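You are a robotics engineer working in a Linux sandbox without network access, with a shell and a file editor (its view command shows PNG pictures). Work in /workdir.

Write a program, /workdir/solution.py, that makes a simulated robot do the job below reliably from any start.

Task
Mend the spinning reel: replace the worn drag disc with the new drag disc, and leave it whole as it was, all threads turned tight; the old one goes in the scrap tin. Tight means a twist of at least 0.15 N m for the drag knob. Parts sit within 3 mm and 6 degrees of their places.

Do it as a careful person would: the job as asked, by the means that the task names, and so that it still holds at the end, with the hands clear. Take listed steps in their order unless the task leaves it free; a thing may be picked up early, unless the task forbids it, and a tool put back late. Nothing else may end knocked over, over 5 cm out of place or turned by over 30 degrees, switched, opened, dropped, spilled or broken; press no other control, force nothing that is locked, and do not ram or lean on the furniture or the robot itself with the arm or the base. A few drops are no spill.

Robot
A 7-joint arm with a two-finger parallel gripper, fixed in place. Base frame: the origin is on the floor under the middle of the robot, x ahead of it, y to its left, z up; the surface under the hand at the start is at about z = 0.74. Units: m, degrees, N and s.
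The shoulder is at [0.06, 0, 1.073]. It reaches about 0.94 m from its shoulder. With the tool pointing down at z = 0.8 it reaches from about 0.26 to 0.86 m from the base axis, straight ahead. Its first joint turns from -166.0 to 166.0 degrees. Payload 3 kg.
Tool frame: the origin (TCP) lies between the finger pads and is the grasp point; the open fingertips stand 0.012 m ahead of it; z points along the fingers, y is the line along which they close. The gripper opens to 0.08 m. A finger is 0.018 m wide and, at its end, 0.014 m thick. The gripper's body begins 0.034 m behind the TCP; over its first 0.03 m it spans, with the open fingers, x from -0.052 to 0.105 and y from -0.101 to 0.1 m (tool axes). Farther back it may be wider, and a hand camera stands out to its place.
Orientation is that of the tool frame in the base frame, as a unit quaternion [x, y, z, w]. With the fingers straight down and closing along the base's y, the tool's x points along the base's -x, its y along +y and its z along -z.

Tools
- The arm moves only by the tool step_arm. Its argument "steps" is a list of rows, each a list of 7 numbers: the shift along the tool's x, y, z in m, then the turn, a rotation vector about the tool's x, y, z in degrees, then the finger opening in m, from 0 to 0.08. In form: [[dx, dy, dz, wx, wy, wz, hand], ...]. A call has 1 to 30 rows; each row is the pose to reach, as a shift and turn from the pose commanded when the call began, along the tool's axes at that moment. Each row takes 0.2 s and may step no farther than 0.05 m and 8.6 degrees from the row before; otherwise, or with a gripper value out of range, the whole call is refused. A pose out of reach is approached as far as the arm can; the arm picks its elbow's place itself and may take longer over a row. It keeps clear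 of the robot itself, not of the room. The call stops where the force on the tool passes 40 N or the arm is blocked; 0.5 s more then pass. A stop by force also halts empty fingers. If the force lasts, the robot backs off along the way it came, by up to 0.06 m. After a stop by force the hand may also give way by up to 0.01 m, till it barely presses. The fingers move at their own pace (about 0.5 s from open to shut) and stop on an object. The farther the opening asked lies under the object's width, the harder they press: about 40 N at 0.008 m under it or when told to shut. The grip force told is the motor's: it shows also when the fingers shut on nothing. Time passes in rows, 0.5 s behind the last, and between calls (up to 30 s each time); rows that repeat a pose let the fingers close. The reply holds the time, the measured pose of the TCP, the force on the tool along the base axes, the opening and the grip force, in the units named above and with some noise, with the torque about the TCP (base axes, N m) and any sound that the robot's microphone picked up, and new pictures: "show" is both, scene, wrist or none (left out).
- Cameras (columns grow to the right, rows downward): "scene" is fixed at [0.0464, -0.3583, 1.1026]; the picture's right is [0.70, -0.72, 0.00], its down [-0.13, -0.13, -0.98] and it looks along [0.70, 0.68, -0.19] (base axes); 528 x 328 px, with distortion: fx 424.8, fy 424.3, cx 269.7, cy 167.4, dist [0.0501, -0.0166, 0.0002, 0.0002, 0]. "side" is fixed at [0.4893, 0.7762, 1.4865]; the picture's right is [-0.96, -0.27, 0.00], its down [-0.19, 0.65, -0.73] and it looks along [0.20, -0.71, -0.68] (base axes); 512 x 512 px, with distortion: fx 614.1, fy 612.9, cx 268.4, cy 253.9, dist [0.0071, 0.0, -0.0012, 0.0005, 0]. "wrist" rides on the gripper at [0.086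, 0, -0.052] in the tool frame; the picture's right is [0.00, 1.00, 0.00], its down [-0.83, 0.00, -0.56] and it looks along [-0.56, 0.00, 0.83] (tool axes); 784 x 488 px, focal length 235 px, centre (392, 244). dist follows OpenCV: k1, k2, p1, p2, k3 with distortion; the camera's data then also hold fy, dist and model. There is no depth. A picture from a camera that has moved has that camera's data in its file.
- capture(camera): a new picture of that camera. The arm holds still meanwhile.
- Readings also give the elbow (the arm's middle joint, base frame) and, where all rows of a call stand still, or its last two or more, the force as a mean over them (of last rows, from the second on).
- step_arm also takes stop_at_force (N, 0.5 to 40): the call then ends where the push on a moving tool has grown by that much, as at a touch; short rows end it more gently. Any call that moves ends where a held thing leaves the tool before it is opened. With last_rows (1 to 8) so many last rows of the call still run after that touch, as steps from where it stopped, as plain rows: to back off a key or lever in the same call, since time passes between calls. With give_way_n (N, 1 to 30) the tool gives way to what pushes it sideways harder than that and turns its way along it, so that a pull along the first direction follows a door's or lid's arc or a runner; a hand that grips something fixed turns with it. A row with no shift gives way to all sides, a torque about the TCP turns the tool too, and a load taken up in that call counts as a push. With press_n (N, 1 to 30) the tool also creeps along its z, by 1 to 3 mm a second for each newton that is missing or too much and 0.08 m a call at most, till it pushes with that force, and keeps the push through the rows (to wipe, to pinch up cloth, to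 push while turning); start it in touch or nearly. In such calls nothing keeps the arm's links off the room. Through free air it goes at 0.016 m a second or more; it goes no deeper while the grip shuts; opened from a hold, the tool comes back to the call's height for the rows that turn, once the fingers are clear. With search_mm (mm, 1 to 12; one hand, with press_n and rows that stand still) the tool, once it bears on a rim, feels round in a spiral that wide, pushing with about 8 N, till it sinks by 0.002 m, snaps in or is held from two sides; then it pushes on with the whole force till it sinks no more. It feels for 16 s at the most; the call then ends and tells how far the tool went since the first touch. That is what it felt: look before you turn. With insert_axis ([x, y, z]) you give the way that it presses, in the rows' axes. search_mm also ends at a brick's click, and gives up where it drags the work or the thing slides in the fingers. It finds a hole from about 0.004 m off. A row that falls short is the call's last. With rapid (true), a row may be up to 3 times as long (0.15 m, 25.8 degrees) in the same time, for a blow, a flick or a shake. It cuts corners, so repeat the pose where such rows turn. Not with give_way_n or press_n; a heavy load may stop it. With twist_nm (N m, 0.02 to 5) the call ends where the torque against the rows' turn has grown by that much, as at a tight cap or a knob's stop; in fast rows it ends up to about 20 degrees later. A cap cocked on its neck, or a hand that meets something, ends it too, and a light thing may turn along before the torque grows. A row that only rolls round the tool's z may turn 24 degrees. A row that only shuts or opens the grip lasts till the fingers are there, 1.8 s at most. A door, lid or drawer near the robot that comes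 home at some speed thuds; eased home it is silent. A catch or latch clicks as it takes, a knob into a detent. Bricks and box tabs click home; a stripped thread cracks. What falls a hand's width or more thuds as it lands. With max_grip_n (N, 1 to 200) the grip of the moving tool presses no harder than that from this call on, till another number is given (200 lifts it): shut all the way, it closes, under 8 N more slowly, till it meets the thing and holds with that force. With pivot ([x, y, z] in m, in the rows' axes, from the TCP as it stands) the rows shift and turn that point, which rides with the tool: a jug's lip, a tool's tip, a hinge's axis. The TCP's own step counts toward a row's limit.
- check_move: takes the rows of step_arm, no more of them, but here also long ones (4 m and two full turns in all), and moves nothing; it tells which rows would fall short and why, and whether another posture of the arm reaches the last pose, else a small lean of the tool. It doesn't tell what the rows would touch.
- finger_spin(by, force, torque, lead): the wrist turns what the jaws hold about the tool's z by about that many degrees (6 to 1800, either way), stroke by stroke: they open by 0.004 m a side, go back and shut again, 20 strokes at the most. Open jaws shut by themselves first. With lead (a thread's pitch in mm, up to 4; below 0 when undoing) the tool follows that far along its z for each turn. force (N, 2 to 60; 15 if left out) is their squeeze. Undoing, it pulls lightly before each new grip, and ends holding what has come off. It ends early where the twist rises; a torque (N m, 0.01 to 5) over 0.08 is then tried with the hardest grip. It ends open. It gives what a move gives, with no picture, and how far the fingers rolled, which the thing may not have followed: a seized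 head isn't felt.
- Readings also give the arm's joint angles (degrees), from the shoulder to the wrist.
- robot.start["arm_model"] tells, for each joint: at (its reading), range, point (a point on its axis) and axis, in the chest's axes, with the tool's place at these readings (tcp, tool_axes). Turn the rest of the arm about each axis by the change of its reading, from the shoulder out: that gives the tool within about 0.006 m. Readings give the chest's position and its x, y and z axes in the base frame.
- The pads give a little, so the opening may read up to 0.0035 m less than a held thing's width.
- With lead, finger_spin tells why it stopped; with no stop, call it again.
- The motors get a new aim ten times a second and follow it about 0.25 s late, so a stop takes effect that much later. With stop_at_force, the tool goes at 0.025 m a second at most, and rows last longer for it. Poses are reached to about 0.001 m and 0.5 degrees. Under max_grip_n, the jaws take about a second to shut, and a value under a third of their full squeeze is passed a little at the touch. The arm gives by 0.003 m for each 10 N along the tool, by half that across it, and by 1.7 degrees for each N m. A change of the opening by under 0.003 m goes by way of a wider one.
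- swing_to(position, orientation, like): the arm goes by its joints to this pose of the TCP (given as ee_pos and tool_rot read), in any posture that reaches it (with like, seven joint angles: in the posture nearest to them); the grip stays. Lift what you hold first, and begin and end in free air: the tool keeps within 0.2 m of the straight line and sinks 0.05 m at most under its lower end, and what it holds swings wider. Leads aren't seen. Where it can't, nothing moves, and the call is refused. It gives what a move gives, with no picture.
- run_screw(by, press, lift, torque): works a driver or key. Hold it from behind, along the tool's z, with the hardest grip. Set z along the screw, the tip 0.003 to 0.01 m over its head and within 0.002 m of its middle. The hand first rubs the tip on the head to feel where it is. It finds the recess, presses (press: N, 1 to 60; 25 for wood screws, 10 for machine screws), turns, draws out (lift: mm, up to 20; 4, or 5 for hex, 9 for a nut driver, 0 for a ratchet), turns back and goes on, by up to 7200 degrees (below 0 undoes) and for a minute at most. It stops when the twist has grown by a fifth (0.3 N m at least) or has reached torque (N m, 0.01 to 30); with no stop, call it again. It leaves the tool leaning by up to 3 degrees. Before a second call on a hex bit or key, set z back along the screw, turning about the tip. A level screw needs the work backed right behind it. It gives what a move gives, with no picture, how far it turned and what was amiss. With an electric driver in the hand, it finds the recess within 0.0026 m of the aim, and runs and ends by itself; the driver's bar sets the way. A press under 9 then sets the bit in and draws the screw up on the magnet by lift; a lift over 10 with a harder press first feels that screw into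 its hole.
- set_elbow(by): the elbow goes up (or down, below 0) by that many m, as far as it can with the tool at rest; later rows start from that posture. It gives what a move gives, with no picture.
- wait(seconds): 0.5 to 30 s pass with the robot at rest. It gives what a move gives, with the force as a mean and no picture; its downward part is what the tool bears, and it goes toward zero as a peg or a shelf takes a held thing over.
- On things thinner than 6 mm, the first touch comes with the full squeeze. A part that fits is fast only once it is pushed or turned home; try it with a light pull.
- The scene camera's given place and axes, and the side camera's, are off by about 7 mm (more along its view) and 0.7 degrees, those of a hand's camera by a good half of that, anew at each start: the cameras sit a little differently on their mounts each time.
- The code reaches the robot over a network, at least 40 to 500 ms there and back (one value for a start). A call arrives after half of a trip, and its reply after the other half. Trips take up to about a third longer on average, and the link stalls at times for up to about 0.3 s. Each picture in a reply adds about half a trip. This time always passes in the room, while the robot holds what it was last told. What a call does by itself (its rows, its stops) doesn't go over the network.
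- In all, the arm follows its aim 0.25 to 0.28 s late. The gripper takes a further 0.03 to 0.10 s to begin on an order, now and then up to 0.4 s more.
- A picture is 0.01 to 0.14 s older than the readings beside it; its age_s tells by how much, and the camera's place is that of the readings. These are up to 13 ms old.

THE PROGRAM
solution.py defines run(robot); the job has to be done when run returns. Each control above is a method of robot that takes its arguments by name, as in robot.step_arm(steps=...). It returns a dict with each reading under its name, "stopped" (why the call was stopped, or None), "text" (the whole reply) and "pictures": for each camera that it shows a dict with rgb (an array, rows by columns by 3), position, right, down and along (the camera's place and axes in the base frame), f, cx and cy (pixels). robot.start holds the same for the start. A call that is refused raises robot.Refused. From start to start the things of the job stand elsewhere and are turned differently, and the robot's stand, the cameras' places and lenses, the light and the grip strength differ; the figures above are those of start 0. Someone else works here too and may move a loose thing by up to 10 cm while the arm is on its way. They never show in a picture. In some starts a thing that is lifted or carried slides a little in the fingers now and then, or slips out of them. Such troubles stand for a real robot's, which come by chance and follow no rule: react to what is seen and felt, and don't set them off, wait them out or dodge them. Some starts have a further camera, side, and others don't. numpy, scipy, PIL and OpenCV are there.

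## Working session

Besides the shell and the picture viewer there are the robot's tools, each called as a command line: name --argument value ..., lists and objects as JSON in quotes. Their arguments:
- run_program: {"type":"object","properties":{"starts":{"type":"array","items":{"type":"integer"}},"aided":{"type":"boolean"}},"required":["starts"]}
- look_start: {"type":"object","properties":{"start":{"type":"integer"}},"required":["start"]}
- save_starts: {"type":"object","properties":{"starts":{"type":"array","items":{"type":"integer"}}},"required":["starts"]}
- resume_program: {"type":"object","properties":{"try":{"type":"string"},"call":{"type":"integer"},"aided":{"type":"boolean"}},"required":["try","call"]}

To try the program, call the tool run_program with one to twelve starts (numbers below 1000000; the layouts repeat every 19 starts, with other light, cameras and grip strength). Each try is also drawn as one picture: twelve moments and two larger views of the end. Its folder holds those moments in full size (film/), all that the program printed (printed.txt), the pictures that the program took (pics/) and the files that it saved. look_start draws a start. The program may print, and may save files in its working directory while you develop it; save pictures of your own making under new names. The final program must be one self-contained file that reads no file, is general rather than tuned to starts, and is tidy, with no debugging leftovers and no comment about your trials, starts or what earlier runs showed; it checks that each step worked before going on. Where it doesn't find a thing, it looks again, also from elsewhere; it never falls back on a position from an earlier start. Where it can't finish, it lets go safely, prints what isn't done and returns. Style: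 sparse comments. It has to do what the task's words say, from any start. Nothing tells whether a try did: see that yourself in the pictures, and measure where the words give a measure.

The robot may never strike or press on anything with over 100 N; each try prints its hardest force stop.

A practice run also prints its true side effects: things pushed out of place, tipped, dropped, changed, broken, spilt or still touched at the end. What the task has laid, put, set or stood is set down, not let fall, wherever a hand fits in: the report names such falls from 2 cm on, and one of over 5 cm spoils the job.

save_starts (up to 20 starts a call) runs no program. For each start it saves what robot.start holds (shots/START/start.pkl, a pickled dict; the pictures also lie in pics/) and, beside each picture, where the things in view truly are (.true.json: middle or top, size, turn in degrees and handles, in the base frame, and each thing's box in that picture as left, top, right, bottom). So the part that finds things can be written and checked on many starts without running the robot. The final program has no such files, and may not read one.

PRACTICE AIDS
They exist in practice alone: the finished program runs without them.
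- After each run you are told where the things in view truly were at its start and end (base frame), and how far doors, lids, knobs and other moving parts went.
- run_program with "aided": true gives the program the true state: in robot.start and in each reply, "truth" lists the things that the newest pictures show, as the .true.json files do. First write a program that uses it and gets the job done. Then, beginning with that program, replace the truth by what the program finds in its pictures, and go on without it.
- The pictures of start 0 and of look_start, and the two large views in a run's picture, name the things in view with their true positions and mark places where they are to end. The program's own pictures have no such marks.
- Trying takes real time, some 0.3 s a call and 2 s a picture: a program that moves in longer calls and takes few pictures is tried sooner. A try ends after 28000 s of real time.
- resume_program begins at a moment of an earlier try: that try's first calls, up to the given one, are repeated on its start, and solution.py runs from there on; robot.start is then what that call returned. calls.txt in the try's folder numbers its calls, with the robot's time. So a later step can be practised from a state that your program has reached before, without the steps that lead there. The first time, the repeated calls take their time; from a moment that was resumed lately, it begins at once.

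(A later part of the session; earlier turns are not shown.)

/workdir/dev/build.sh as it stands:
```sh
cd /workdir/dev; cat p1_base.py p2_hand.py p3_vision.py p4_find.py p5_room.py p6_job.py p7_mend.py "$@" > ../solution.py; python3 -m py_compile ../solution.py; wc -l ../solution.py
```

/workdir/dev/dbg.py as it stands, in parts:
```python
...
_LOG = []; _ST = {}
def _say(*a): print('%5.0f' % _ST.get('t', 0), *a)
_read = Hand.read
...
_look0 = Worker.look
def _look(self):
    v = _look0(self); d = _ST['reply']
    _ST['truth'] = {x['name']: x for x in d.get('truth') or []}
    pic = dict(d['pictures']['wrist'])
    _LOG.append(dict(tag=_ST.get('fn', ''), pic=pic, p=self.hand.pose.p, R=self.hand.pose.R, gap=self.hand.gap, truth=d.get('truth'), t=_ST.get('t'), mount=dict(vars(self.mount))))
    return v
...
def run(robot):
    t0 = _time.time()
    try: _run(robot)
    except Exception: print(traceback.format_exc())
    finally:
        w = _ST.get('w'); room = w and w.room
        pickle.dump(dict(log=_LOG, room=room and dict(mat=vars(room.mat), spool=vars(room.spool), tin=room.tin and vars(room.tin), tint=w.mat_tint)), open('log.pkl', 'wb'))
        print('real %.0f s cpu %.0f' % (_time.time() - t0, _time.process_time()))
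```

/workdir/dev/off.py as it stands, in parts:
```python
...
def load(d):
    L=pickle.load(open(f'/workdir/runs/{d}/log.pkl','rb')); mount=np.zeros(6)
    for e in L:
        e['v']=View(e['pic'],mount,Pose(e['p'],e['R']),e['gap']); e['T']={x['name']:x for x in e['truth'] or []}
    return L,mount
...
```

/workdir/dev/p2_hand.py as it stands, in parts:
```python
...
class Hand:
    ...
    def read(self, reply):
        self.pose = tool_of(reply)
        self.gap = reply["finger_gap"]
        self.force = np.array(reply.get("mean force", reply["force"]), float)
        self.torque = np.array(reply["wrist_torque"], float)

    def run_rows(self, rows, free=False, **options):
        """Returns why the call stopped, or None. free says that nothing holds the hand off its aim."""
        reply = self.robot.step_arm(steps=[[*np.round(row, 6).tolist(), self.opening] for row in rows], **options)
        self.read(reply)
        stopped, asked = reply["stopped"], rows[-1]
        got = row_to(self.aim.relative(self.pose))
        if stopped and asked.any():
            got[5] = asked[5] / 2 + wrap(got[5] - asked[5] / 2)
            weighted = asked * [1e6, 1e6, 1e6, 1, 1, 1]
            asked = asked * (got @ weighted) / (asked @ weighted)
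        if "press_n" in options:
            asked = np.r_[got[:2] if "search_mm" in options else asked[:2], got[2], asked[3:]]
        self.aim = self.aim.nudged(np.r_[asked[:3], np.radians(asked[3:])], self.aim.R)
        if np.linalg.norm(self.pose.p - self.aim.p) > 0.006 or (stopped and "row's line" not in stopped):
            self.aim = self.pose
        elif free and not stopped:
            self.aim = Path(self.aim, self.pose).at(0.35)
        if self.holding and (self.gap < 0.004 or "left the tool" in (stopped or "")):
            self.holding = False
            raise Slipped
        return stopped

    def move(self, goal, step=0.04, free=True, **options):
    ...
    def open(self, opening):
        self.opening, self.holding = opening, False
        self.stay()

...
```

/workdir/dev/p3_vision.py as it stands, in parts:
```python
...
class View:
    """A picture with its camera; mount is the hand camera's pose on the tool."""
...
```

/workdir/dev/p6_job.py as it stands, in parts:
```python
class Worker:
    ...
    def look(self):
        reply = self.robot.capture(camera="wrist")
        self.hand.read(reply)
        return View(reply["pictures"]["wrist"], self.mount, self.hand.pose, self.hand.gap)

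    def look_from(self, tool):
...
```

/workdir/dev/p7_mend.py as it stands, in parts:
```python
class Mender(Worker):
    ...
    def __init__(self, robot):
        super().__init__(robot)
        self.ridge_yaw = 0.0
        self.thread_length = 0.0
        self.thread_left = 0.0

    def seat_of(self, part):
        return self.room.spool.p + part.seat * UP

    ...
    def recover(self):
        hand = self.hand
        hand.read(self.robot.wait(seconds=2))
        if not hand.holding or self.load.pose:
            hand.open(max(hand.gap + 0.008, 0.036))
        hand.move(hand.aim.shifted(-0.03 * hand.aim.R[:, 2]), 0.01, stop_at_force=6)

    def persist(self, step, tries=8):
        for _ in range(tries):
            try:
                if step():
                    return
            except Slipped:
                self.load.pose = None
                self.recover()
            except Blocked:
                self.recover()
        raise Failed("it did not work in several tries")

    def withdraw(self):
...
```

```bash
cd /workdir/dev; python3 - <<'E'
def sub(f,a,b,n=1):
    s=open(f).read(); assert s.count(a)>=1,(f,a); open(f,'w').write(s.replace(a,b) if n==0 else s.replace(a,b,n))
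sub('p6_job.py','''        reply = self.robot.capture(camera="wrist")
        self.hand.read(reply)
        return View(reply["pictures"]["wrist"], self.mount, self.hand.pose, self.hand.gap)
''','''        self.hand.wait(0.5)
        picture = self.robot.capture(camera="wrist")["pictures"]["wrist"]
        return View(picture, self.mount, self.hand.pose, self.hand.gap)
''')
sub('p2_hand.py','''        if self.holding and (self.gap < 0.004 or "left the tool" in (stopped or "")):
            self.holding = False
            raise Slipped
        return stopped
''','''        self.check_hold(stopped)
        return stopped

    def check_hold(self, stopped=None):
        if self.holding and (self.gap < 0.004 or "left the tool" in (stopped or "")):
            self.holding = False
            raise Slipped

    def wait(self, seconds):
        self.read(self.robot.wait(seconds=seconds))
        self.check_hold()
''')
sub('p7_mend.py','''        hand.read(self.robot.wait(seconds=2))
''','''        hand.wait(2)
''')
s=open('dbg.py').read()
s=s.replace("v = _look0(self); d = _ST['reply']","""cap = self.robot.capture
    class R:
        def capture(_, **k): _ST['cap'] = cap(**k); return _ST['cap']
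    robot, self.robot = self.robot, R()
    try: v = _look0(self)
    finally: self.robot = robot
    d = _ST['cap']""")
s=s.replace("except Exception: print(traceback.format_exc())","except Exception: open('trace.txt', 'w').write(traceback.format_exc()); print('CRASH', traceback.format_exc()[-200:])")
# quiet: log to file, print only a digest
s=s.replace("def _say(*a): print('%5.0f' % _ST.get('t', 0), *a)","_OUT = open('steps.txt', 'w')\ndef _say(*a): print('%5.0f' % _ST.get('t', 0), *a, file=_OUT, flush=True)")
open('dbg.py','w').write(s)
E
grep -h "left the\|leaves\|slip" ../runs/*/printed.txt | cut -c1-260 | head -5; bash build.sh dbg.py
```

```text
STOP 180.2 [0.6541, 0.3913, 0.8382] yaw -0.0 F [1.0, 0.1, 2.5] T [-0.06, 0.06, -0.02] gap 0.0 30.0 stopped in row 3: the held thing left the tool; the commanded pose is now the measured one ['stopped in row 3: the held thing left the tool; the commanded pose i
1472 ../solution.py
```

```bash
cd /workdir/dev; python3 - <<'E'
def sub(f,a,b,n=1):
    s=open(f).read(); assert s.count(a)>=1,(f,a); open(f,'w').write(s.replace(a,b) if n==0 else s.replace(a,b,n))
sub('p7_mend.py','''        for _ in range(tries):
            try:
                if step():
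                    return
            except Slipped:
                self.load.pose = None
                self.recover()
            except Blocked:
                self.recover()
''','''        for _ in range(tries):
            try:
                if self.upset:
                    self.recover()
                if step():
                    return
            except Slipped:
                self.upset, self.load.pose = True, None
            except Blocked:
                self.upset = True
''')
sub('p7_mend.py','''0.01, stop_at_force=6)
''','''0.01, stop_at_force=6)
        self.upset = False
''')
sub('p7_mend.py','''        self.thread_left = 0.0

''','''        self.thread_left = 0.0
        self.upset = False

''')
E
bash build.sh dbg.py; python3 -m pyflakes ../solution.py 2>&1 | head
```

```text
1475 ../solution.py
python3.13: No module named pyflakes
```

run_program --starts '[0,1,2,4,7,9,11,16]' --aided true

```text
start 0: the program ran to its end; ended at 782 s after 433 calls; force stops 0; side effects: none; picture: runs/021_start0/film.png
truly, at the start (base frame, m): reel spool middle [0.705, 0.15, 0.869], turned -90.0 degrees; new drag disc middle [0.655, 0.391, 0.746], turned -12.0 degrees; drag knob middle [0.705, 0.15, 0.913], turned -90.0 degrees; worn drag disc middle [0.705, 0.15, 0.896], turned -90.0 degrees; scrap tin top [0.68, -0.01, 0.754], turned -90.0 degrees
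truly, at the end (base frame, m): reel spool middle [0.705, 0.155, 0.869], turned -92.0 degrees; new drag disc middle [0.705, 0.155, 0.896], turned -89.0 degrees; drag knob middle [0.705, 0.154, 0.913], turned 83.0 degrees; worn drag disc middle [0.681, -0.008, 0.76], turned 135.0 degrees; scrap tin top [0.681, -0.01, 0.754], turned -90.0 degrees; spinning reel middle [0.728, 0.162, 0.83], turned -92.0 degrees; reel board middle [0.721, 0.15, 0.748], turned -90.0 degrees; scrap tin middle [0.681, -0.01, 0.759], turned -90.0 degrees
The new disc is fitted, the drag knob is tight and the worn disc lies in the scrap tin.
real 659 s cpu 74

start 1: the program ran to its end; ended at 461 s after 253 calls; force stops 0; side effects: none; picture: runs/021_start1/film.png
truly, at the start (base frame, m): reel spool middle [0.705, 0.2, 0.869], turned -90.0 degrees; new drag disc middle [0.617, 0.314, 0.756], turned 70.0 degrees; drag knob middle [0.705, 0.2, 0.913], turned -90.0 degrees; worn drag disc middle [0.705, 0.2, 0.896], turned -90.0 degrees; scrap tin top [0.785, 0.354, 0.754], turned -47.0 degrees
truly, at the end (base frame, m): reel spool middle [0.705, 0.2, 0.869], turned -90.0 degrees; new drag disc middle [0.617, 0.314, 0.756], turned 70.0 degrees; drag knob middle [0.541, 0.199, 0.751], turned -28.0 degrees; worn drag disc middle [0.54, 0.099, 0.746], turned -90.0 degrees; scrap tin top [0.785, 0.354, 0.754], turned -47.0 degrees; spinning reel middle [0.728, 0.208, 0.83], turned -90.0 degrees; reel board middle [0.72, 0.2, 0.748], turned -90.0 degrees; scrap tin middle [0.785, 0.354, 0.759], turned -47.0 degrees
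Stopped: it did not work in several tries. Not done: put the worn disc in the scrap tin; fit the new disc; put the drag knob back; turn the drag knob tight.
real 442 s cpu 61

start 2: the program ran to its end; ended at 687 s after 379 calls; force stops 0; side effects: none; picture: runs/021_start2/film.png
truly, at the start (base frame, m): reel spool middle [0.605, 0.463, 0.869], turned -45.0 degrees; new drag disc middle [0.438, 0.545, 0.756], turned 15.0 degrees; drag knob middle [0.605, 0.463, 0.913], turned -45.0 degrees; worn drag disc middle [0.605, 0.463, 0.896], turned -45.0 degrees; scrap tin top [0.7, 0.332, 0.754], turned -45.0 degrees
truly, at the end (base frame, m): reel spool middle [0.605, 0.464, 0.869], turned -46.0 degrees; new drag disc middle [0.605, 0.464, 0.896], turned -29.0 degrees; drag knob middle [0.605, 0.463, 0.913], turned -50.0 degrees; worn drag disc middle [0.7, 0.334, 0.76], turned 58.0 degrees; scrap tin top [0.701, 0.333, 0.754], turned -45.0 degrees; spinning reel middle [0.616, 0.485, 0.83], turned -46.0 degrees; reel board middle [0.616, 0.474, 0.748], turned -45.0 degrees; scrap tin middle [0.701, 0.333, 0.759], turned -45.0 degrees
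The new disc is fitted, the drag knob is tight and the worn disc lies in the scrap tin.
real 644 s cpu 59

start 4: the program ran to its end; ended at 425 s after 247 calls; force stops 0; side effects: none; picture: runs/021_start4/film.png
truly, at the start (base frame, m): reel spool middle [0.392, 0.605, 0.869], turned -45.0 degrees; new drag disc middle [0.308, 0.569, 0.756], turned -100.0 degrees; drag knob middle [0.392, 0.605, 0.913], turned -45.0 degrees; worn drag disc middle [0.392, 0.605, 0.896], turned -45.0 degrees; scrap tin top [0.488, 0.474, 0.754], turned -45.0 degrees; scrap tin middle [0.488, 0.474, 0.759], turned -45.0 degrees
truly, at the end (base frame, m): reel spool middle [0.393, 0.604, 0.869], turned -45.0 degrees; new drag disc middle [0.295, 0.587, 0.763], turned 37.0 degrees; drag knob middle [0.311, 0.453, 0.751], turned 15.0 degrees; worn drag disc middle [0.486, 0.475, 0.76], turned 45.0 degrees; scrap tin top [0.488, 0.474, 0.754], turned -45.0 degrees; spinning reel middle [0.403, 0.626, 0.83], turned -45.0 degrees; reel board middle [0.403, 0.615, 0.748], turned -45.0 degrees; scrap tin middle [0.488, 0.474, 0.759], turned -45.0 degrees
Stopped: the new disc lies where the fingers cannot take it. Not done: fit the new disc; put the drag knob back; turn the drag knob tight.
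real 402 s cpu 54

start 7: the program ran to its end; ended at 741 s after 407 calls; force stops 0; side effects: none; picture: runs/021_start7/film.png
truly, at the start (base frame, m): reel spool middle [0.675, 0.322, 0.869], turned -45.0 degrees; new drag disc middle [0.519, 0.331, 0.752], turned 8.0 degrees; drag knob middle [0.675, 0.322, 0.913], turned -45.0 degrees; worn drag disc middle [0.675, 0.322, 0.896], turned -45.0 degrees; scrap tin top [0.771, 0.191, 0.754], turned -45.0 degrees
truly, at the end (base frame, m): reel spool middle [0.678, 0.323, 0.869], turned -45.0 degrees; new drag disc middle [0.678, 0.323, 0.896], turned 8.0 degrees; drag knob middle [0.677, 0.323, 0.913], turned -50.0 degrees; worn drag disc middle [0.771, 0.193, 0.76], turned 45.0 degrees; scrap tin top [0.772, 0.192, 0.754], turned -45.0 degrees; spinning reel middle [0.688, 0.345, 0.83], turned -45.0 degrees; reel board middle [0.687, 0.333, 0.748], turned -45.0 degrees; scrap tin middle [0.772, 0.192, 0.759], turned -45.0 degrees
The new disc is fitted, the drag knob is tight and the worn disc lies in the scrap tin.
real 665 s cpu 66

start 9: the program ran to its end; ended at 880 s after 459 calls; force stops 0; side effects: none; picture: runs/021_start9/film.png
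truly, at the start (base frame, m): reel spool middle [0.755, 0.15, 0.869], turned -90.0 degrees; new drag disc middle [0.785, 0.288, 0.756], turned 99.0 degrees; drag knob middle [0.755, 0.15, 0.913], turned -90.0 degrees; worn drag disc middle [0.755, 0.15, 0.896], turned -90.0 degrees; scrap tin top [0.73, -0.01, 0.754], turned -90.0 degrees; scrap tin middle [0.73, -0.01, 0.759], turned -90.0 degrees; spinning reel middle [0.778, 0.159, 0.83], turned -90.0 degrees; reel board middle [0.77, 0.15, 0.748], turned -90.0 degrees
truly, at the end (base frame, m): reel spool middle [0.755, 0.147, 0.869], turned -89.0 degrees; new drag disc middle [0.755, 0.147, 0.896], turned 75.0 degrees; drag knob middle [0.755, 0.148, 0.913], turned 82.0 degrees; worn drag disc middle [0.73, -0.009, 0.76], turned -3.0 degrees; scrap tin top [0.731, -0.01, 0.754], turned -90.0 degrees; spinning reel middle [0.777, 0.156, 0.83], turned -89.0 degrees; reel board middle [0.771, 0.15, 0.748], turned -90.0 degrees; scrap tin middle [0.731, -0.01, 0.759], turned -90.0 degrees
The new disc is fitted, the drag knob is tight and the worn disc lies in the scrap tin.
real 765 s cpu 99

start 11: the program ran to its end; ended at 530 s after 289 calls; force stops 0; side effects: none; picture: runs/021_start11/film.png
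truly, at the start (base frame, m): reel spool middle [0.805, 0.05, 0.869], turned -90.0 degrees; new drag disc middle [0.719, 0.048, 0.756], turned 27.0 degrees; drag knob middle [0.805, 0.05, 0.913], turned -90.0 degrees; worn drag disc middle [0.805, 0.05, 0.896], turned -90.0 degrees; scrap tin top [0.78, -0.11, 0.754], turned -90.0 degrees
truly, at the end (base frame, m): reel spool middle [0.808, 0.049, 0.869], turned -90.0 degrees; new drag disc middle [0.72, 0.048, 0.756], turned 27.0 degrees; drag knob middle [0.641, -0.001, 0.751], turned 93.0 degrees; worn drag disc middle [0.639, 0.099, 0.746], turned 1.0 degrees; scrap tin top [0.781, -0.11, 0.754], turned -90.0 degrees; spinning reel middle [0.83, 0.058, 0.83], turned -90.0 degrees; reel board middle [0.821, 0.05, 0.748], turned -90.0 degrees; scrap tin middle [0.781, -0.11, 0.759], turned -90.0 degrees
Stopped: it did not work in several tries. Not done: put the worn disc in the scrap tin; fit the new disc; put the drag knob back; turn the drag knob tight.
real 484 s cpu 67

start 16: the program ran to its end; ended at 888 s after 438 calls; force stops 0; side effects: none; picture: runs/021_start16/film.png
truly, at the start (base frame, m): reel spool middle [0.755, 0.2, 0.869], turned -90.0 degrees; new drag disc middle [0.678, 0.178, 0.756], turned -90.0 degrees; drag knob middle [0.755, 0.2, 0.913], turned -90.0 degrees; worn drag disc middle [0.755, 0.2, 0.896], turned -90.0 degrees; scrap tin top [0.73, 0.04, 0.754], turned -90.0 degrees
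truly, at the end (base frame, m): reel spool middle [0.756, 0.204, 0.869], turned -92.0 degrees; new drag disc middle [0.756, 0.203, 0.896], turned -92.0 degrees; drag knob middle [0.756, 0.203, 0.913], turned 82.0 degrees; worn drag disc middle [0.731, 0.041, 0.76], turned 45.0 degrees; scrap tin top [0.731, 0.04, 0.754], turned -90.0 degrees; spinning reel middle [0.779, 0.211, 0.83], turned -92.0 degrees; reel board middle [0.771, 0.2, 0.748], turned -90.0 degrees; scrap tin middle [0.731, 0.04, 0.759], turned -90.0 degrees
The new disc is fitted, the drag knob is tight and the worn disc lies in the scrap tin.
real 758 s cpu 76
```

```bash
cd /workdir/runs; for s in 1 4 11; do echo "=== $s"; cut -c1-170 021_start$s/steps.txt; done
```

```text
=== 1
   29 survey [705.1 199.9 889.8] h 0.0 [0.65] #4
   29 see_mounted True drag [-0.1 -0.1 23. ] tilt 0 | true tilt 0 [-0.1 -0.2 -0.2] yaw -90 [0.75] #4
   50 recognise NO at [ 115.   213.4 -137. ] new  | true tilt 0 [ -88.   114.2 -133.8] [0.33, 0.32, 0.26, 0.23, 0.29] #7
   64 recognise new  [ -88.2  113.8 -134. ] tilt 0 | true tilt 0 [-0.2 -0.3 -0.2] [0.87, 0.89, 0.86, 0.85, 0.86] #9
   77 see_mounted True drag [-0.  -0.5 23.2] tilt 0 | true tilt 0 [ 0.1 -0.4 -0. ] yaw -0 [0.82] #10
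   86 turn_knob 61 of 61 None  #10
  258 knob_is_fast False length 2042  #22
  272       stop: stopped in row 14: the force on the tool changed by as much as was asked; the commanded po z 0.7626 [ 0.8 -0.1  1.8] -0.01
  276 lower_and_release True drag [-164.8   -0.4 -138.7] tilt 0 | true tilt 0 [-164.5   -0.8 -165.9]  #22
  276 take_knob_off == True  #22
  293 recognise worn [-0.1 -0.1  6. ] tilt 0 | true tilt 0 [ 0.2 -0.4 -0.2] [0.76, 0.74, 0.75, 0.74, 0.74] #24
  303 still_there True worn [-0.2 -0.2  5.9] tilt 0 | true tilt 0 [ 0.1 -0.6 -0.2] [0.67] #25
  311 still_there True worn [0.1 0.1 5.9] tilt 0 | true tilt 0 [ 0.4 -0.3 -0.3] [0.66] #26
  314 take True yaw 0 lean 0 gap 0.0273 held [-0.   0.   7.3] [0.66] #26
  332 locate_tin [  79.8  153.4 -140. ] [0.66] #28
  332 scrap_worn_disc == False [0.66] #28
  347 locate_tin [  79.4  153.4 -140. ] [0.66] #30
  347 scrap_worn_disc == False [0.66] #30
  362 locate_tin [  79.8  153.9 -140. ] [0.66] #32
  362 scrap_worn_disc == False [0.66] #32
  378 locate_tin [  79.8  153.4 -140. ] [0.66] #34
  378 scrap_worn_disc == False [0.66] #34
  394 locate_tin [  79.8  154.3 -140. ] [0.66] #36
  394 scrap_worn_disc == False [0.66] #36
  410 locate_tin [  80.1  153.7 -140. ] [0.67] #38
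  410 scrap_worn_disc == False [0.67] #38
  426 locate_tin [  79.8  153.5 -140. ] [0.66] #40
  426 scrap_worn_disc == False [0.66] #40
  443 locate_tin [  80.   153.9 -140. ] [0.66] #42
  443 scrap_worn_disc == False [0.66] #42
  458 lower_and_release True worn [-165.8 -100.5 -143.9] tilt 0 | true tilt 0 [-100.5 -100.  -278.1]  #42
=== 4
   29 survey [392.4 604.5 890.6] h 44.9 [0.53] #4
   29 see_mounted True drag [ 0.1  0.1 23. ] tilt 0 | true tilt 0 [ 0.5 -0.4  0.6] yaw -45 [0.75] #4
   47 recognise new  [ -85.   34. -134.] tilt 0 | true tilt 0 [ 0.2 -0.5  0.6] [0.89, 0.88, 0.68, 0.89, 0.88] #7
   60 see_mounted True drag [ 0.2 -0.3 23.3] tilt 0 | true tilt 0 [ 0.6 -0.8  0.9] yaw -1 [0.85] #8
   71 turn_knob 57 of 57 None  #8
  246 knob_is_fast False length 2039  #20
  260       stop: stopped in row 10: the force on the tool changed by as much as was asked; the commanded po z 0.7685 [-0.6  0.5 -0.5] -0.05
  263 lower_and_release True drag [-165.   -48.8 -135.1] tilt 0 | true tilt 0 [ -82.3 -151.2 -161.5]  #20
  263 take_knob_off == True  #20
  280 recognise worn [0.1 0.3 6. ] tilt 0 | true tilt 0 [-0.   0.1  0.6] [0.79, 0.79, 0.78, 0.76, 0.75] #22
  289 still_there True worn [0.  0.1 6. ] tilt 0 | true tilt 0 [ 0.1 -0.1  0.6] [0.71] #23
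  295 still_there True worn [0.1 0.3 5.9] tilt 0 | true tilt 0 [-0.1  0.1  0.5] [0.61] #24
  298 take True yaw 0 lean 0 gap 0.0271 held [-0.1  0.   8.1] [0.61] #24
  311 measure_held True [-0.6  0.   8.1] worn [ -24.8 -158.6  -94.5] tilt 0 | true tilt 0 [-0.5 -0.   0.2] [0.61, 0.17, 0.16] #25
  317       stop: stopped in row 15: the force on the tool changed by as much as was asked; the commanded po z 0.7683 [-0.3  0.6 -0.3] 0.02
  321 lower_and_release True worn [ -25.  -156.2 -130.5] tilt 0 | true tilt 0 [ -2.3   1.5 -35.8]  #25
  322 still_there True worn [ -25.1 -156.5 -130.5] tilt 0 | true tilt 0 [-0.2  0.2  0.1] [0.67] #26
  326 scrap_worn_disc == True [0.67, 0.47] #27
  340 recognise new  [ -84.8   34.7 -134. ] tilt 0 | true tilt 0 [-0.5 -0.5  0.6] [0.84, 0.85, 0.84, 0.49, 0.85] #29
  349 still_there True new  [ -84.9   34.9 -133.8] tilt 0 | true tilt 0 [-0.6 -0.5  0.8] [0.89] #30
  355 still_there True new  [ -85.5   34.8 -133.6] tilt 0 | true tilt 0 [-1.  -0.9  1. ] [0.88] #31
  358 still_there True new  [ -85.7   35.  -133.7] tilt 0 | true tilt 0 [-1.3 -0.9  0.9] [0.88] #32
  360 take True yaw -15 lean 18 gap 0.0270 held [3.  0.  8.4] [0.88] #32
  369       stop: stopped in row 13: the force on the tool changed by as much as was asked; the commanded po z 0.7559 [0.7 0.4 0.2] 0.02
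  373 lower_and_release True new  [-165.2   51.1 -143.7] tilt 1 | true tilt 0 [-69.  -45.7  -9.1]  #32
  381 recognise new  [-164.    50.8 -144. ] tilt 0 | true tilt 0 [0.1 0.  0.6] [0.83, 0.83, 0.85, 0.83, 0.84] #34
  387 still_there True new  [-164.    50.9 -144. ] tilt 0 | true tilt 0 [0.  0.1 0.6] [0.85] #35
  392 still_there True new  [-164.1   51.1 -144. ] tilt 0 | true tilt 0 [-0.2  0.1  0.6] [0.73] #36
  396 take True yaw 0 lean 0 gap 0.0260 held [0.2 0.  7.8] [0.73] #36
  400       stop: stopped in row 9: the held thing left the tool; the commanded pose is now the measured one z 0.9364 [0.6 0.1 0.7] -0.05
  400 !! Slipped in travel [-65.8  20.4  45.8]
  418 recognise new  [ -81.    57.7 -126. ] tilt 89 | true tilt 90 [-0.   0.4  1.6] [0.85, 0.7, 0.87, 0.59, 0.43] #39
=== 11
   30 survey [804.9  50.1 890.9] h 0.1 [0.51] #4
   30 see_mounted True drag [ 0.  0. 23.] tilt 0 | true tilt 0 [-0.1  0.1  0.9] yaw -89 [0.75] #4
   48 recognise new  [ -86.1   -1.9 -134. ] tilt 0 | true tilt 0 [-0.2  0.1  0.9] [0.87, 0.89, 0.89, 0.91, 0.87] #7
   62 see_mounted True drag [ 0.1  0.3 23.2] tilt 0 | true tilt 0 [0.1 0.4 1. ] yaw -0 [0.8] #8
   85 turn_knob 180 of 180 None  #8
  275 knob_is_fast False length 2162  #20
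  289       stop: stopped in row 13: the force on the tool changed by as much as was asked; the commanded po z 0.7641 [0.4 1.  0.4] 0.00
  293 lower_and_release True drag [-167.   -49.9 -138.8] tilt 0 | true tilt 0 [-166.3  -49.9 -165.9]  #20
  293 take_knob_off == True  #20
  306 recognise worn [0.3 0.  6. ] tilt 0 | true tilt 0 [-0.2  0.2  0.9] [0.74, 0.74, 0.74, 0.73, 0.73] #22
  314 still_there True worn [0.  0.2 6. ] tilt 0 | true tilt 0 [-0.4  0.4  0.9] [0.69] #23
  320 still_there True worn [0.2 0.3 6.1] tilt 0 | true tilt 0 [-0.2  0.5  0.9] [0.65] #24
  324 still_there True worn [0.1 0.1 5.9] tilt 0 | true tilt 0 [-0.3  0.3  0.8] [0.61] #25
  329 take True yaw 0 lean 0 gap 0.0270 held [0.2 0.  7. ] [0.61] #25
  348 locate_tin [ -22.1 -159.  -140. ] [0.42] #27
  348 scrap_worn_disc == False [0.42] #27
  360 locate_tin [ -22.8 -159.5 -140. ] [0.42] #29
  360 scrap_worn_disc == False [0.42] #29
  368 measure_held True [0.  0.  6.9] worn [ -21.6 -159.3  -95.2] tilt 0 | true tilt 0 [ 0.2 -0.1  0.7] [0.56, 0.18, 0.2] #30
  378 lower_and_release True worn [ -26.6 -156.3 -129.7] tilt 0 | true tilt 0 [ -4.8   2.9 -33.8]  #30
  379 still_there True worn [ -26.7 -157.  -129.8] tilt 0 | true tilt 0 [0.1 0.1 1.1] [0.61] #31
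  381 scrap_worn_disc == False [0.61, 0.3] #32
  390 recognise worn [ -26.8 -156.8 -130. ] tilt 0 | true tilt 0 [0.  0.3 0.9] [0.71, 0.71, 0.7, 0.72, 0.63] #34
  397 still_there True worn [ -26.6 -156.6 -130. ] tilt 0 | true tilt 0 [0.2 0.6 0.8] [0.68] #35
  404 still_there True worn [ -26.5 -156.4 -130.1] tilt 0 | true tilt 0 [0.3 0.7 0.8] [0.53] #36
  407 take True yaw 45 lean 0 gap 0.0268 held [0.3 0.  7.9] [0.53] #36
  419 locate_tin [ -26.3 -159.1 -140. ] [0.51] #38
  419 scrap_worn_disc == False [0.51] #38
  427 measure_held True [ 0.2 -0.   7.7] worn [ -26.6 -157.5  -94.3] tilt 0 | true tilt 0 [0.2 0.6 0.6] [0.56, 0.19, 0.21] #39
  437 lower_and_release True worn [ -27.6 -157.2 -130.2] tilt 0 | true tilt 0 [ -0.8   0.9 -35.3]  #39
  438 still_there True worn [ -27.4 -157.3 -130.2] tilt 0 | true tilt 0 [ 0.4 -0.1  0.7] [0.61] #40
  442 scrap_worn_disc == False [0.61, 0.34] #41
  451 recognise worn [ -27.6 -157.5 -130. ] tilt 0 | true tilt 0 [ 0.2 -0.3  0.9] [0.72, 0.72, 0.72, 0.71, 0.69] #43
  461 still_there True worn [ -27.5 -157.4 -130. ] tilt 0 | true tilt 0 [ 0.3 -0.3  0.9] [0.65] #44
  468 still_there True worn [ -27.5 -157.3 -130.1] tilt 0 | true tilt 0 [ 0.3 -0.2  0.8] [0.51] #45
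  471 still_there True worn [ -27.6 -157.3 -130.1] tilt 0 | true tilt 0 [ 0.2 -0.2  0.8] [0.52] #46
  474 take True yaw 45 lean 0 gap 0.0259 held [-0.7  0.   7. ] [0.52] #46
  486 locate_tin [ -22.4 -159.4 -140. ] [0.41] #48
  486 scrap_worn_disc == False [0.41] #48
  499 locate_tin [ -22.2 -159.3 -140. ] [0.42] #50
  499 scrap_worn_disc == False [0.42] #50
  512 locate_tin [ -22.4 -158.6 -140. ] [0.42] #52
  512 scrap_worn_disc == False [0.42] #52
  527 lower_and_release True worn [-168.3   50.2 -144.2] tilt 0 | true tilt 0 [ -99.8   49.1 -276.3]  #52
```

```bash
cd /workdir/runs; for s in 0 2 7 9 16; do echo "=== $s"; cut -c1-150 021_start$s/steps.txt | sed 's/stopped in row//; s/the force on the tool changed by as much as was asked; the commanded po[a-z]*/F/; s/the torque grew by the amount asked; the commanded pose is now the me[a-z ]*/T/' | grep -v "still_there True"; done
```

```text
=== 0
   31 survey [705.1 149.7 890.3] h 0.1 [0.53] #4
   31 see_mounted True drag [ 0.2  0.1 22.9] tilt 0 | true tilt 0 [ 0.3 -0.2  0.2] yaw 90 [0.7] #4
   50 recognise new  [ -49.4  241.3 -144. ] tilt 0 | true tilt 0 [ 0.1 -0.2  0.3] [0.83, 0.83, 0.82, 0.83, 0.83] #7
   61 see_mounted True drag [ 0.   0.3 22.5] tilt 0 | true tilt 0 [ 0.3  0.2 -0.2] yaw 1 [0.83] #8
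   75 turn_knob 57 of 57 None  #8
  270 knob_is_fast False length 2038  #20
  283       stop:  7: F z 0.7692 [0.4 0.3 1. ] 0.00
  287 lower_and_release True drag [-162.9   -0.1 -132.8] tilt 0 | true tilt 0 [-163.2   -0.5 -159.6]  #20
  287 take_knob_off == True  #20
  304 recognise worn [0.1 0.1 6. ] tilt 0 | true tilt 0 [-0.2  0.1  0.3] [0.66, 0.64, 0.66, 0.63, 0.69] #22
  329 take True yaw 0 lean 0 gap 0.0266 held [-0.2  0.   7.6] [0.52] #25
  340 measure_held True [-0.8 -0.2  7.6] worn [ -22.2 -161.5  -93.7] tilt 1 | true tilt 0 [-0.1  0.4 -0.5] [0.53, 0.13, 0.12] #26
  351 lower_and_release True worn [ -25.2 -157.  -129.3] tilt 0 | true tilt 0 [ -3.1   4.9 -36.1]  #26
  355 scrap_worn_disc == False [0.68, 0.29] #28
  364 recognise worn [ -25.4 -157.9 -130. ] tilt 0 | true tilt 0 [-0.3  0.1  0.3] [0.73, 0.72, 0.73, 0.73, 0.73] #30
  388 take True yaw -45 lean 0 gap 0.0265 held [1. 0. 9.] [0.59] #33
  400 measure_held True [ 0.7 -0.2  8.9] worn [ -25.4 -156.7  -94.7] tilt 1 | true tilt 0 [ 0.7  1.2 -0.4] [0.54, 0.12, 0.12] #34
  407       stop:  15: F z 0.7686 [-0.6 -0.5  0. ] 0.02
  410 lower_and_release True worn [ -23.1 -157.6 -130.6] tilt 1 | true tilt 0 [  3.    0.3 -36.3]  #34
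  415 scrap_worn_disc == True [0.68, 0.43] #36
  432 recognise new  [ -48.   241.1 -144. ] tilt 0 | true tilt 0 [ 0.1 -0.1  0.3] [0.84, 0.82, 0.84, 0.84, 0.55] #38
  459 take True yaw 75 lean 0 gap 0.0269 held [-0.  0.  7.] [0.64] #41
  471 locate_spool True [704.1 149.8 890.3] [0.704, 0.15, 0.869] [0.96] #42
  471 measure_held True [-0.3 -0.3  7.3] new  [-0.3 -0.6 35.8] tilt 0 | true tilt 0 [-0.2 -0.8  0. ] [0.78, 0.27, 0.45] #42
  480       stop:  27: F z 0.9038 [-0.2 -0.1  0.2] -0.01
  486 locate_spool True [703.9 150.2 890.3] [0.704, 0.15, 0.869] [0.98] #43
  496 see_mounted True new  [ 0.3 -0.7  6.6] tilt 0 | true tilt 0 [0.2 0.4 0.8] yaw 84 [0.77] #45
  496 fit_new_disc == True [0.77] #45
  511 recognise drag [-163.1   -0.5 -139. ] tilt 0 | true tilt 0 [-0.1 -0.8  0.3] [0.99, 0.99, 1.0, 0.99, 0.99] #47
  529 take True yaw -30 lean 0 gap 0.0111 held [ 0.4  0.  11.2] [0.96] #49
  543 locate_spool True [704.2 150.5 890.3] [0.704, 0.15, 0.869] [0.95] #50
  543 measure_held True [-0.3 -0.2 18.9] drag [ 0.1  1.1 36.2] tilt 1 | true tilt 0 [ 0.3  0.6 -0.5] [0.41, 0.3, 0.91] #50
  548       stop:  10: F z 0.9365 [-1.9  1.2 -1.5] 0.00
  553 turn_knob 179 of -179 None  #50
  560 knob_is_fast True length 2038  #50
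  562 start_knob == True  #50
  717 turn_knob 70 of -70 None  #62
  733 turn_knob 70 of -70 None  #63
  748       stop:  21: T0.9237 [-0.5  1.3  0.2] -0.20
  748 turn_knob 45 of -70  21: T#64
  758       stop:  2: T0.9234 [ 0.4 -0.5 -0.4] -0.21
  758 turn_knob 1 of -70  2: T#65
  777 see_mounted True drag [-0.  -0.5 22.9] tilt 0 | true tilt 0 [-0.1 -0.   0.2] yaw -7 [0.91] #68
  777 tighten_knob == True [0.91] #68
=== 2
   30 survey [604.5 463.3 890.2] h 44.9 [0.53] #4
   30 see_mounted True drag [ 0.2  0.1 23.1] tilt 0 | true tilt 0 [-0.4  0.4  0.2] yaw -45 [0.71] #4
   50 recognise NO at [ -82.1 -216.1 -137. ] new  | true tilt 0 [ -60.2  175.5 -134.2] [0.22, 0.21, 0.28, 0.24, 0.22] #7
   66 recognise new  [ -60.4  175.7 -134. ] tilt 0 | true tilt 0 [-0.3  0.   0.2] [0.8, 0.79, 0.77, 0.79, 0.78] #9
   77 see_mounted True drag [ 0.1 -0.7 22.4] tilt 0 | true tilt 0 [ 0.5 -0.3 -0.4] yaw -0 [0.72] #10
   90 turn_knob 180 of 180 None  #10
  293 knob_is_fast False length 2162  #22
  308       stop:  12: F z 0.7657 [-0.6 -0.5 -0.5] 0.00
  311 lower_and_release True drag [-165.5  -47.6 -136.6] tilt 0 | true tilt 0 [ -83.4 -150.  -164.4]  #22
  311 take_knob_off == True  #22
  326 recognise worn [0.1 0.4 6. ] tilt 0 | true tilt 0 [-0.  -0.   0.2] [0.74, 0.73, 0.73, 0.75, 0.73] #24
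  346 take True yaw 0 lean 0 gap 0.0270 held [0.1 0.  7.9] [0.6] #27
  357 measure_held True [-0.  -0.   8.6] worn [ -24.1 -156.8  -94.9] tilt 1 | true tilt 0 [-1.1  0.5 -0.7] [0.63, 0.2, 0.14] #28
  364       stop:  15: F z 0.7683 [ 0.8 -0.8  0.4] 0.02
  368 lower_and_release True worn [ -25.  -157.  -130.5] tilt 1 | true tilt 0 [ -1.7  -0.3 -36.3]  #28
  371 scrap_worn_disc == True [0.68, 0.44] #30
  388 recognise new  [ -60.5  177.1 -134. ] tilt 0 | true tilt 0 [0.3 0.3 0.2] [0.8, 0.8, 0.8, 0.78, 0.8] #32
  408 take True yaw 45 lean 0 gap 0.0260 held [0.1 0.  7.2] [0.72] #34
  419 locate_spool True [606.4 463.2 890.2] [0.606, 0.463, 0.869] [1.0] #35
  419 measure_held True [ 0.3  0.1 10.5] new  [-0.6 -1.3 35.1] tilt 1 | true tilt 0 [-0.1 -0.1  0.3] [0.56, 0.8, 0.28] #35
  427       stop:  25: F z 0.9067 [-0.5  0.4 -0.3] -0.01
  434 locate_spool True [606.2 463.1 890.2] [0.606, 0.463, 0.869] [0.99] #36
  443 see_mounted True new  [-0.9  0.   7.1] tilt 0 | true tilt 0 [-0.5  0.5  1.2] yaw 48 [0.79] #38
  443 fit_new_disc == True [0.79] #38
  458 recognise drag [-166.   -49.9 -139. ] tilt 0 | true tilt 0 [-0.2  0.5  0.2] [1.0, 1.0, 1.0, 1.0, 0.87] #40
  476 take True yaw -89 lean 0 gap 0.0113 held [ 0.1  0.  11.2] [0.98] #42
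  492 locate_spool True [605.7 462.9 890.2] [0.606, 0.463, 0.869] [0.96] #43
  492 measure_held True [-0.2 -0.1 11.2] drag [-0.1 -0.1 43.2] tilt 1 | true tilt 0 [-0.4 -0.2  0.4] [0.93, 0.13, 0.15] #43
  499       stop:  14: F z 0.9290 [-2.1 -1.  -0.2] 0.02
  504 turn_knob 179 of -179 None  #43
  515 knob_is_fast True length 2162  #43
  516 start_knob == True  #43
  656       stop:  26: T0.9240 [-0.2  0.3  0. ] -0.21
  656 turn_knob 59 of -70  26: T#55
  663       stop:  2: T0.9248 [ 0.   1.  -0.2] -0.16
  663 turn_knob 1 of -70  2: T#56
  681 see_mounted True drag [-0.2 -0.2 22.8] tilt 0 | true tilt 0 [0.4 0.4 0. ] yaw -5 [0.89] #59
  681 tighten_knob == True [0.89] #59
=== 7
   29 survey [675.2 321.8 889.8] h 44.9 [0.53] #4
   29 see_mounted True drag [ 0.1  0.  22.9] tilt 0 | true tilt 0 [ 0.3 -0.1 -0.3] yaw -45 [0.72] #4
   49 recognise new  [-103.6  116.8 -137.1] tilt 32 | true tilt 30 [0.4 0.5 0.7] [0.92, 0.91, 0.91, 0.91, 0.7] #7
   60 see_mounted True drag [ 0.1 -0.7 22.3] tilt 0 | true tilt 0 [ 1.1 -0.7 -0.9] yaw -0 [0.77] #8
   73 turn_knob 180 of 180 None  #8
  281 knob_is_fast False length 2163  #20
  297       stop:  17: F z 0.7618 [ 0.  -0.3 -0.2] 0.00
  301 lower_and_release True drag [-167.7  -47.5 -139.7] tilt 0 | true tilt 0 [ -85.2 -151.4 -167.9]  #20
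  301 take_knob_off == True  #20
  315 recognise worn [-0.2  0.4  6. ] tilt 0 | true tilt 0 [-0.2 -0.2 -0.2] [0.73, 0.73, 0.73, 0.73, 0.74] #22
  335 take True yaw 0 lean 0 gap 0.0270 held [-0.4  0.   8. ] [0.62] #24
  349 measure_held True [-0.9  0.   8.1] worn [ -25.9 -157.5  -96.2] tilt 0 | true tilt 0 [-0.1  0.7 -0.4] [0.57, 0.16, 0.14] #25
  356       stop:  15: F z 0.7677 [-0.8  0.8 -0.2] -0.01
  359 lower_and_release True worn [ -26.4 -157.2 -130.2] tilt 1 | true tilt 0 [ -0.7   0.5 -34.4]  #25
  363 scrap_worn_disc == True [0.68, 0.43] #27
  377 recognise new  [-106.2  118.1 -137.4] tilt 31 | true tilt 28 [0.6 0.4 0.4] [0.91, 0.9, 0.92, 0.89, 0.9] #29
  394 take True yaw -2 lean 20 gap 0.0265 held [2.5 0.  8.3] [0.69] #31
  405       stop:  14: F z 0.7538 [-0.1 -0.3  0.4] -0.01
  409 lower_and_release True new  [-167.7  100.9 -143.7] tilt 3 | true tilt 28 [-30.8 -55.1  -5.9]  #31
  418 recognise new  [-167.8  100.6 -144. ] tilt 0 | true tilt 0 [ 0.3 -0.4 -0.2] [0.82, 0.83, 0.83, 0.83, 0.84] #33
  437 take True yaw 0 lean 0 gap 0.0261 held [0.2 0.  6.8] [0.68] #35
  445 locate_spool True [678.  322.9 889.8] [0.678, 0.323, 0.869] [0.96] #36
  445 measure_held True [0.2 0.  6.6] new  [ 0.3 -0.4 38.4] tilt 0 | true tilt 0 [ 0.5 -0.2  0.2] [0.83, 0.29, 0.38] #36
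  451       stop:  8: F z 0.9202 [-0.7 -0.2  0.1] -0.02
  454       stop:  5: it sank and bears again, or is held from two sides; the commanded pose i z 0.9025 [-0.7 -0.4  2.7] 0.03
  461 locate_spool True [678.  322.7 889.8] [0.678, 0.323, 0.869] [0.98] #37
  471 see_mounted True new  [-0.4  0.   6.6] tilt 0 | true tilt 0 [-0.3  0.5  0.4] yaw 45 [0.81] #39
  471 fit_new_disc == True [0.81] #39
  486 recognise drag [-166.5  -48.4 -139. ] tilt 0 | true tilt 0 [ 0.   0.  -0.2] [1.0, 1.0, 1.0, 1.0, 0.81] #41
  510 take True yaw -89 lean 0 gap 0.0113 held [ 0.9  0.  10.8] [0.95] #44
  526 locate_spool True [678.  322.3 889.8] [0.678, 0.323, 0.869] [0.95] #45
  526 measure_held True [ 0.6  0.3 11. ] drag [-0.2 -0.5 42.4] tilt 1 | true tilt 2 [ 0.2 -0.2  0.2] [0.89, 0.18, 0.22] #45
  533       stop:  13: F z 0.9287 [-2.2 -1.7  0.2] 0.02
  538 turn_knob 179 of -179 None  #45
  547 knob_is_fast True length 2163  #45
  549 start_knob == True  #45
  709       stop:  26: T0.9241 [ 0.2 -0.9 -0.3] -0.11
  709 turn_knob 58 of -70  26: T#57
  716       stop:  2: T0.9241 [-0.4 -0.4 -0.1] -0.15
  716 turn_knob 1 of -70  2: T#58
  735 see_mounted True drag [-0.5  0.1 22.8] tilt 0 | true tilt 0 [ 0.4 -0.1 -0.4] yaw -5 [0.94] #61
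  735 tighten_knob == True [0.94] #61
=== 9
   30 survey [755.1 150.3 890.5] h 0.0 [0.45] #4
   30 see_mounted True drag [ 0.  -0.1 22.9] tilt 0 | true tilt 0 [0.1 0.2 0.4] yaw -90 [0.81] #4
   50 recognise NO at [ -83.2 -216.2 -137. ] new  | true tilt 0 [  30.   137.6 -134.5] [0.25, 0.24, 0.26, 0.23, 0.18] #7
   70 recognise new  [  29.9  137.8 -134. ] tilt 0 | true tilt 0 [-0.1  0.1  0.5] [0.61, 0.87, 0.88, 0.87, 0.88] #9
   82 see_mounted True drag [-0.2  0.1 22.7] tilt 0 | true tilt 0 [-0.   0.4  0.2] yaw -0 [0.9] #10
   91 turn_knob 56 of 56 None  #10
  296 knob_is_fast False length 2038  #22
  311       stop:  16: F z 0.7632 [-0.9 -1.6  0.2] -0.05
  315 lower_and_release True drag [-165.6   -0.3 -139. ] tilt 0 | true tilt 0 [-164.9   -0.9 -165.5]  #22
  315 take_knob_off == True  #22
  333 recognise worn [-0.5 -0.1  6. ] tilt 0 | true tilt 0 [0.2 0.3 0.5] [0.78, 0.74, 0.77, 0.76, 0.76] #24
  351 take True yaw 0 lean 0 gap 0.0271 held [0.5 0.  7.3] [0.7] #26
  364 measure_held True [-0.3 -0.1  7.9] worn [ -22.2 -159.4  -96. ] tilt 0 | true tilt 0 [-0.4  1.  -0.5] [0.59, 0.18, 0.14] #27
  371       stop:  14: F z 0.7678 [-0.4  0.1  0.6] -0.03
  375 lower_and_release True worn [ -25.4 -156.8 -130.6] tilt 0 | true tilt 0 [ -3.6   3.6 -35.1]  #27
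  379 scrap_worn_disc == True [0.7, 0.52] #29
  398 recognise new  [  29.4  138.6 -134. ] tilt 0 | true tilt 0 [0.  0.1 0.5] [0.68, 0.84, 0.84, 0.84, 0.84] #31
  410 still_there False new  [  29.4  138.6 -134. ] tilt 0 | true tilt 0 [ 37.  -50.9   0.5] [0.0] #32
  414 take False yaw -60 lean 18 gap 0.0441 held  [0.0] #32
  424 recognise NO at [  29.4  138.6 -134. ] new  | true tilt 0 [  -7.6  189.5 -134.5] [0.04, 0.03, 0.03, 0.04, 0.03] #34
  446 recognise NO at [ -83.9 -215.4 -137. ] new  | true tilt 0 [  -7.6  189.5 -134.5] [0.26, 0.25, 0.25, 0.19, 0.2] #37
  462 recognise NO at [  26.1 -215.4 -137. ] new  | true tilt 0 [  -7.6  189.5 -134.5] [0.24, 0.26, 0.22, 0.25, 0.26] #39
  477 recognise NO at [-0.  0. 12.] new  | true tilt 0 [  -7.6  189.5 -134.5] [0.37, 0.31, 0.3, 0.29, 0.28] #41
  496 recognise new  [  -7.   189.4 -134. ] tilt 0 | true tilt 0 [ 0.6 -0.1  0.5] [0.79, 0.58, 0.8, 0.79, 0.8] #44
  518 take True yaw 15 lean 0 gap 0.0271 held [-0.6  0.   7.8] [0.74] #47
  524       stop:  8: the held thing left the tool; the commanded pose is now the measured one z 0.9587 [ 0.4  0.  -0.1] 0.00
  524 !! Slipped in travel [ -8.  188.9  68.2]
  545 recognise new  [  -7.6  189.8 -134. ] tilt 0 | true tilt 0 [0.  0.2 0.5] [0.81, 0.81, 0.81, 0.82, 0.83] #50
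  562 take True yaw 0 lean 0 gap 0.0260 held [0.3 0.  6.3] [0.66] #52
  573 locate_spool True [755.7 149.2 890.5] [0.755, 0.149, 0.869] [0.99] #53
  573 measure_held True [ 0.3 -0.   6.1] new  [ 0.4  0.2 37.5] tilt 1 | true tilt 0 [0.1 0.4 1.1] [0.84, 0.25, 0.36] #53
  582       stop:  28: F z 0.9030 [-0.6 -0.3  0.4] 0.02
  589 locate_spool True [755.4 149.2 890.5] [0.755, 0.149, 0.869] [1.0] #54
  599 see_mounted True new  [-0.5  0.8  7.1] tilt 0 | true tilt 0 [-0.  -0.   1.6] yaw 87 [0.86] #56
  599 fit_new_disc == True [0.86] #56
  614 recognise drag [-164.6    0.8 -139. ] tilt 0 | true tilt 0 [-0.1 -0.1  0.5] [0.99, 0.99, 0.99, 0.99, 0.99] #58
  633 take True yaw -32 lean 0 gap 0.0113 held [-0.4  0.  10.8] [0.99] #60
  647 locate_spool True [755.5 149.2 890.5] [0.755, 0.149, 0.869] [1.0] #61
  647 measure_held True [-0.7 -0.1 10.7] drag [ 0.3  0.5 43.6] tilt 1 | true tilt 1 [-0.2 -0.3  0.1] [0.91, 0.12, 0.11] #61
  654       stop:  12: F z 0.9307 [-0.4  0.  -1.1] 0.00
  658 turn_knob 179 of -179 None  #61
  668 knob_is_fast True length 2038  #61
  670 start_knob == True  #61
  820 turn_knob 70 of -70 None  #73
  832 turn_knob 70 of -70 None  #74
  849       stop:  21: T0.9245 [ 0.1 -0.3  0.2] -0.07
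  849 turn_knob 46 of -70  21: T#75
  856       stop:  2: T0.9245 [0.4 0.7 0. ] -0.25
  856 turn_knob 1 of -70  2: T#76
  875 see_mounted True drag [-0.2  0.3 22.9] tilt 0 | true tilt 0 [-0.3 -0.5  0.5] yaw -8 [0.92] #79
  875 tighten_knob == True [0.92] #79
=== 16
   33 survey [754.9 200.1 889.4] h -0.1 [0.66] #4
   33 see_mounted True drag [ 0.1  0.  22.9] tilt 0 | true tilt 0 [ 0.   0.1 -0.7] yaw 90 [0.7] #4
   55 recognise NO at [ -82.7 -216.1 -137. ] new  | true tilt 0 [ -76.9  -22.2 -133.4] [0.3, 0.26, 0.23, 0.17, 0.22] #7
   68 recognise new  [ -77.3  -22.1 -134. ] tilt 0 | true tilt 0 [-0.4  0.1 -0.6] [0.53, 0.53, 0.52, 0.81, 0.78] #9
   79 see_mounted True drag [ 0.2  0.4 22.7] tilt 0 | true tilt 0 [ 0.3  0.9 -0.9] yaw 1 [0.78] #10
   91 turn_knob 59 of 59 None  #10
  311 knob_is_fast False length 2040  #22
  327       stop:  15: F z 0.7621 [-0.7  0.2  0.7] -0.03
  331 lower_and_release True drag [-166.5   -0.  -139.1] tilt 0 | true tilt 0 [-166.2    0.6 -166.7]  #22
  331 take_knob_off == True  #22
  350 recognise worn [ 0.1 -0.   6. ] tilt 0 | true tilt 0 [ 0.4 -0.6 -0.6] [0.68, 0.66, 0.65, 0.65, 0.65] #24
  369 take True yaw 0 lean 0 gap 0.0272 held [0.2 0.  6.7] [0.4] #26
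  383 measure_held True [-0.2 -0.1  7.2] worn [ -22.4 -161.7  -95.4] tilt 1 | true tilt 0 [-0.3  0.8 -1. ] [0.52, 0.11, 0.15] #27
  394 lower_and_release True worn [ -25.3 -158.2 -129.8] tilt 1 | true tilt 0 [ -3.2   4.3 -35.4]  #27
  400 scrap_worn_disc == False [0.65, 0.36] #29
  411 recognise worn [ -25.4 -159.1 -130. ] tilt 0 | true tilt 0 [-0.3  0.4 -0.6] [0.71, 0.5, 0.71, 0.71, 0.71] #31
  429 take True yaw 45 lean 0 gap 0.0272 held [-0.2  0.   7.8] [0.45] #33
  436 measure_held True [-0.4 -0.1  7.5] worn [ -25.4 -157.2  -95.2] tilt 1 | true tilt 0 [-0.3  1.2 -0.8] [0.5, 0.11, 0.13] #34
  444       stop:  14: F z 0.7668 [ 0.2  0.9 -0.1] -0.01
  448 lower_and_release True worn [ -25.3 -158.1 -130.1] tilt 1 | true tilt 0 [ -0.2   0.3 -35.7]  #34
  452 scrap_worn_disc == True [0.65, 0.44] #36
  468 recognise new  [ -77.8  -21.6 -134. ] tilt 0 | true tilt 0 [ 0.5 -0.1 -0.6] [0.81, 0.45, 0.81, 0.82, 0.83] #38
  497 take True yaw 30 lean 24 gap 0.0274 held [3.5 0.  8.7] [0.58] #41
  512 lower_and_release True new  [-165.4  -99.1 -143.8] tilt 0 | true tilt 0 [-87.2 -77.5 -10.4]  #41
  523 recognise new  [-165.7  -99.4 -144. ] tilt 0 | true tilt 0 [-0.5  0.2 -0.6] [0.79, 0.79, 0.79, 0.78, 0.79] #43
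  541 take True yaw 0 lean 0 gap 0.0273 held [0.4 0.  7.6] [0.63] #45
  550 locate_spool True [756.6 199.7 889.4] [0.756, 0.2, 0.869] [0.94] #46
  550 measure_held True [ 0.4 -0.2  7.4] new  [-0.9 -1.1 37.5] tilt 1 | true tilt 0 [-0.3 -0.4 -0.1] [0.83, 0.29, 0.41] #46
  560       stop:  28: F z 0.9032 [ 0.   1.2 -0.2] 0.03
  568 locate_spool True [756.3 199.8 889.4] [0.756, 0.2, 0.869] [0.96] #47
  579 see_mounted True new  [ 0.2 -0.2  7.2] tilt 0 | true tilt 0 [-0.5 -0.4  0.7] yaw -87 [0.77] #49
  579 fit_new_disc == True [0.77] #49
  595 recognise drag [-166.4   -0.5 -139. ] tilt 0 | true tilt 0 [-0.1 -0.5 -0.6] [1.0, 1.0, 0.99, 1.0, 1.0] #51
  618 take True yaw -30 lean 0 gap 0.0114 held [ 0.2  0.  10.7] [0.91] #54
  633 locate_spool True [756.2 200.  889.4] [0.756, 0.2, 0.869] [0.89] #55
  633 measure_held True [-0.5 -0.1 17.6] drag [ 0.3  0.3 37.5] tilt 1 | true tilt 1 [-0.5  0.4 -1.1] [0.25, 0.66, 0.88] #55
  638       stop:  12: F z 0.9345 [ 0.  -0.3 -0.2] 0.03
  643 turn_knob 179 of -179 None  #55
  656 knob_is_fast True length 2040  #55
  657 start_knob == True  #55
  817 turn_knob 70 of -70 None  #67
  832 turn_knob 70 of -70 None  #68
  852       stop:  19: T0.9235 [-0.9  1.4  0.8] -0.17
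  852 turn_knob 42 of -70  19: T#69
  861       stop:  2: T0.9234 [-1.1  0.3  0.4] -0.19
  861 turn_knob 1 of -70  2: T#70
  882 see_mounted True drag [-0.9 -0.4 23.3] tilt 0 | true tilt 0 [-0.2  0.2 -0.3] yaw -9 [0.78] #73
  882 tighten_knob == True [0.78] #73
```

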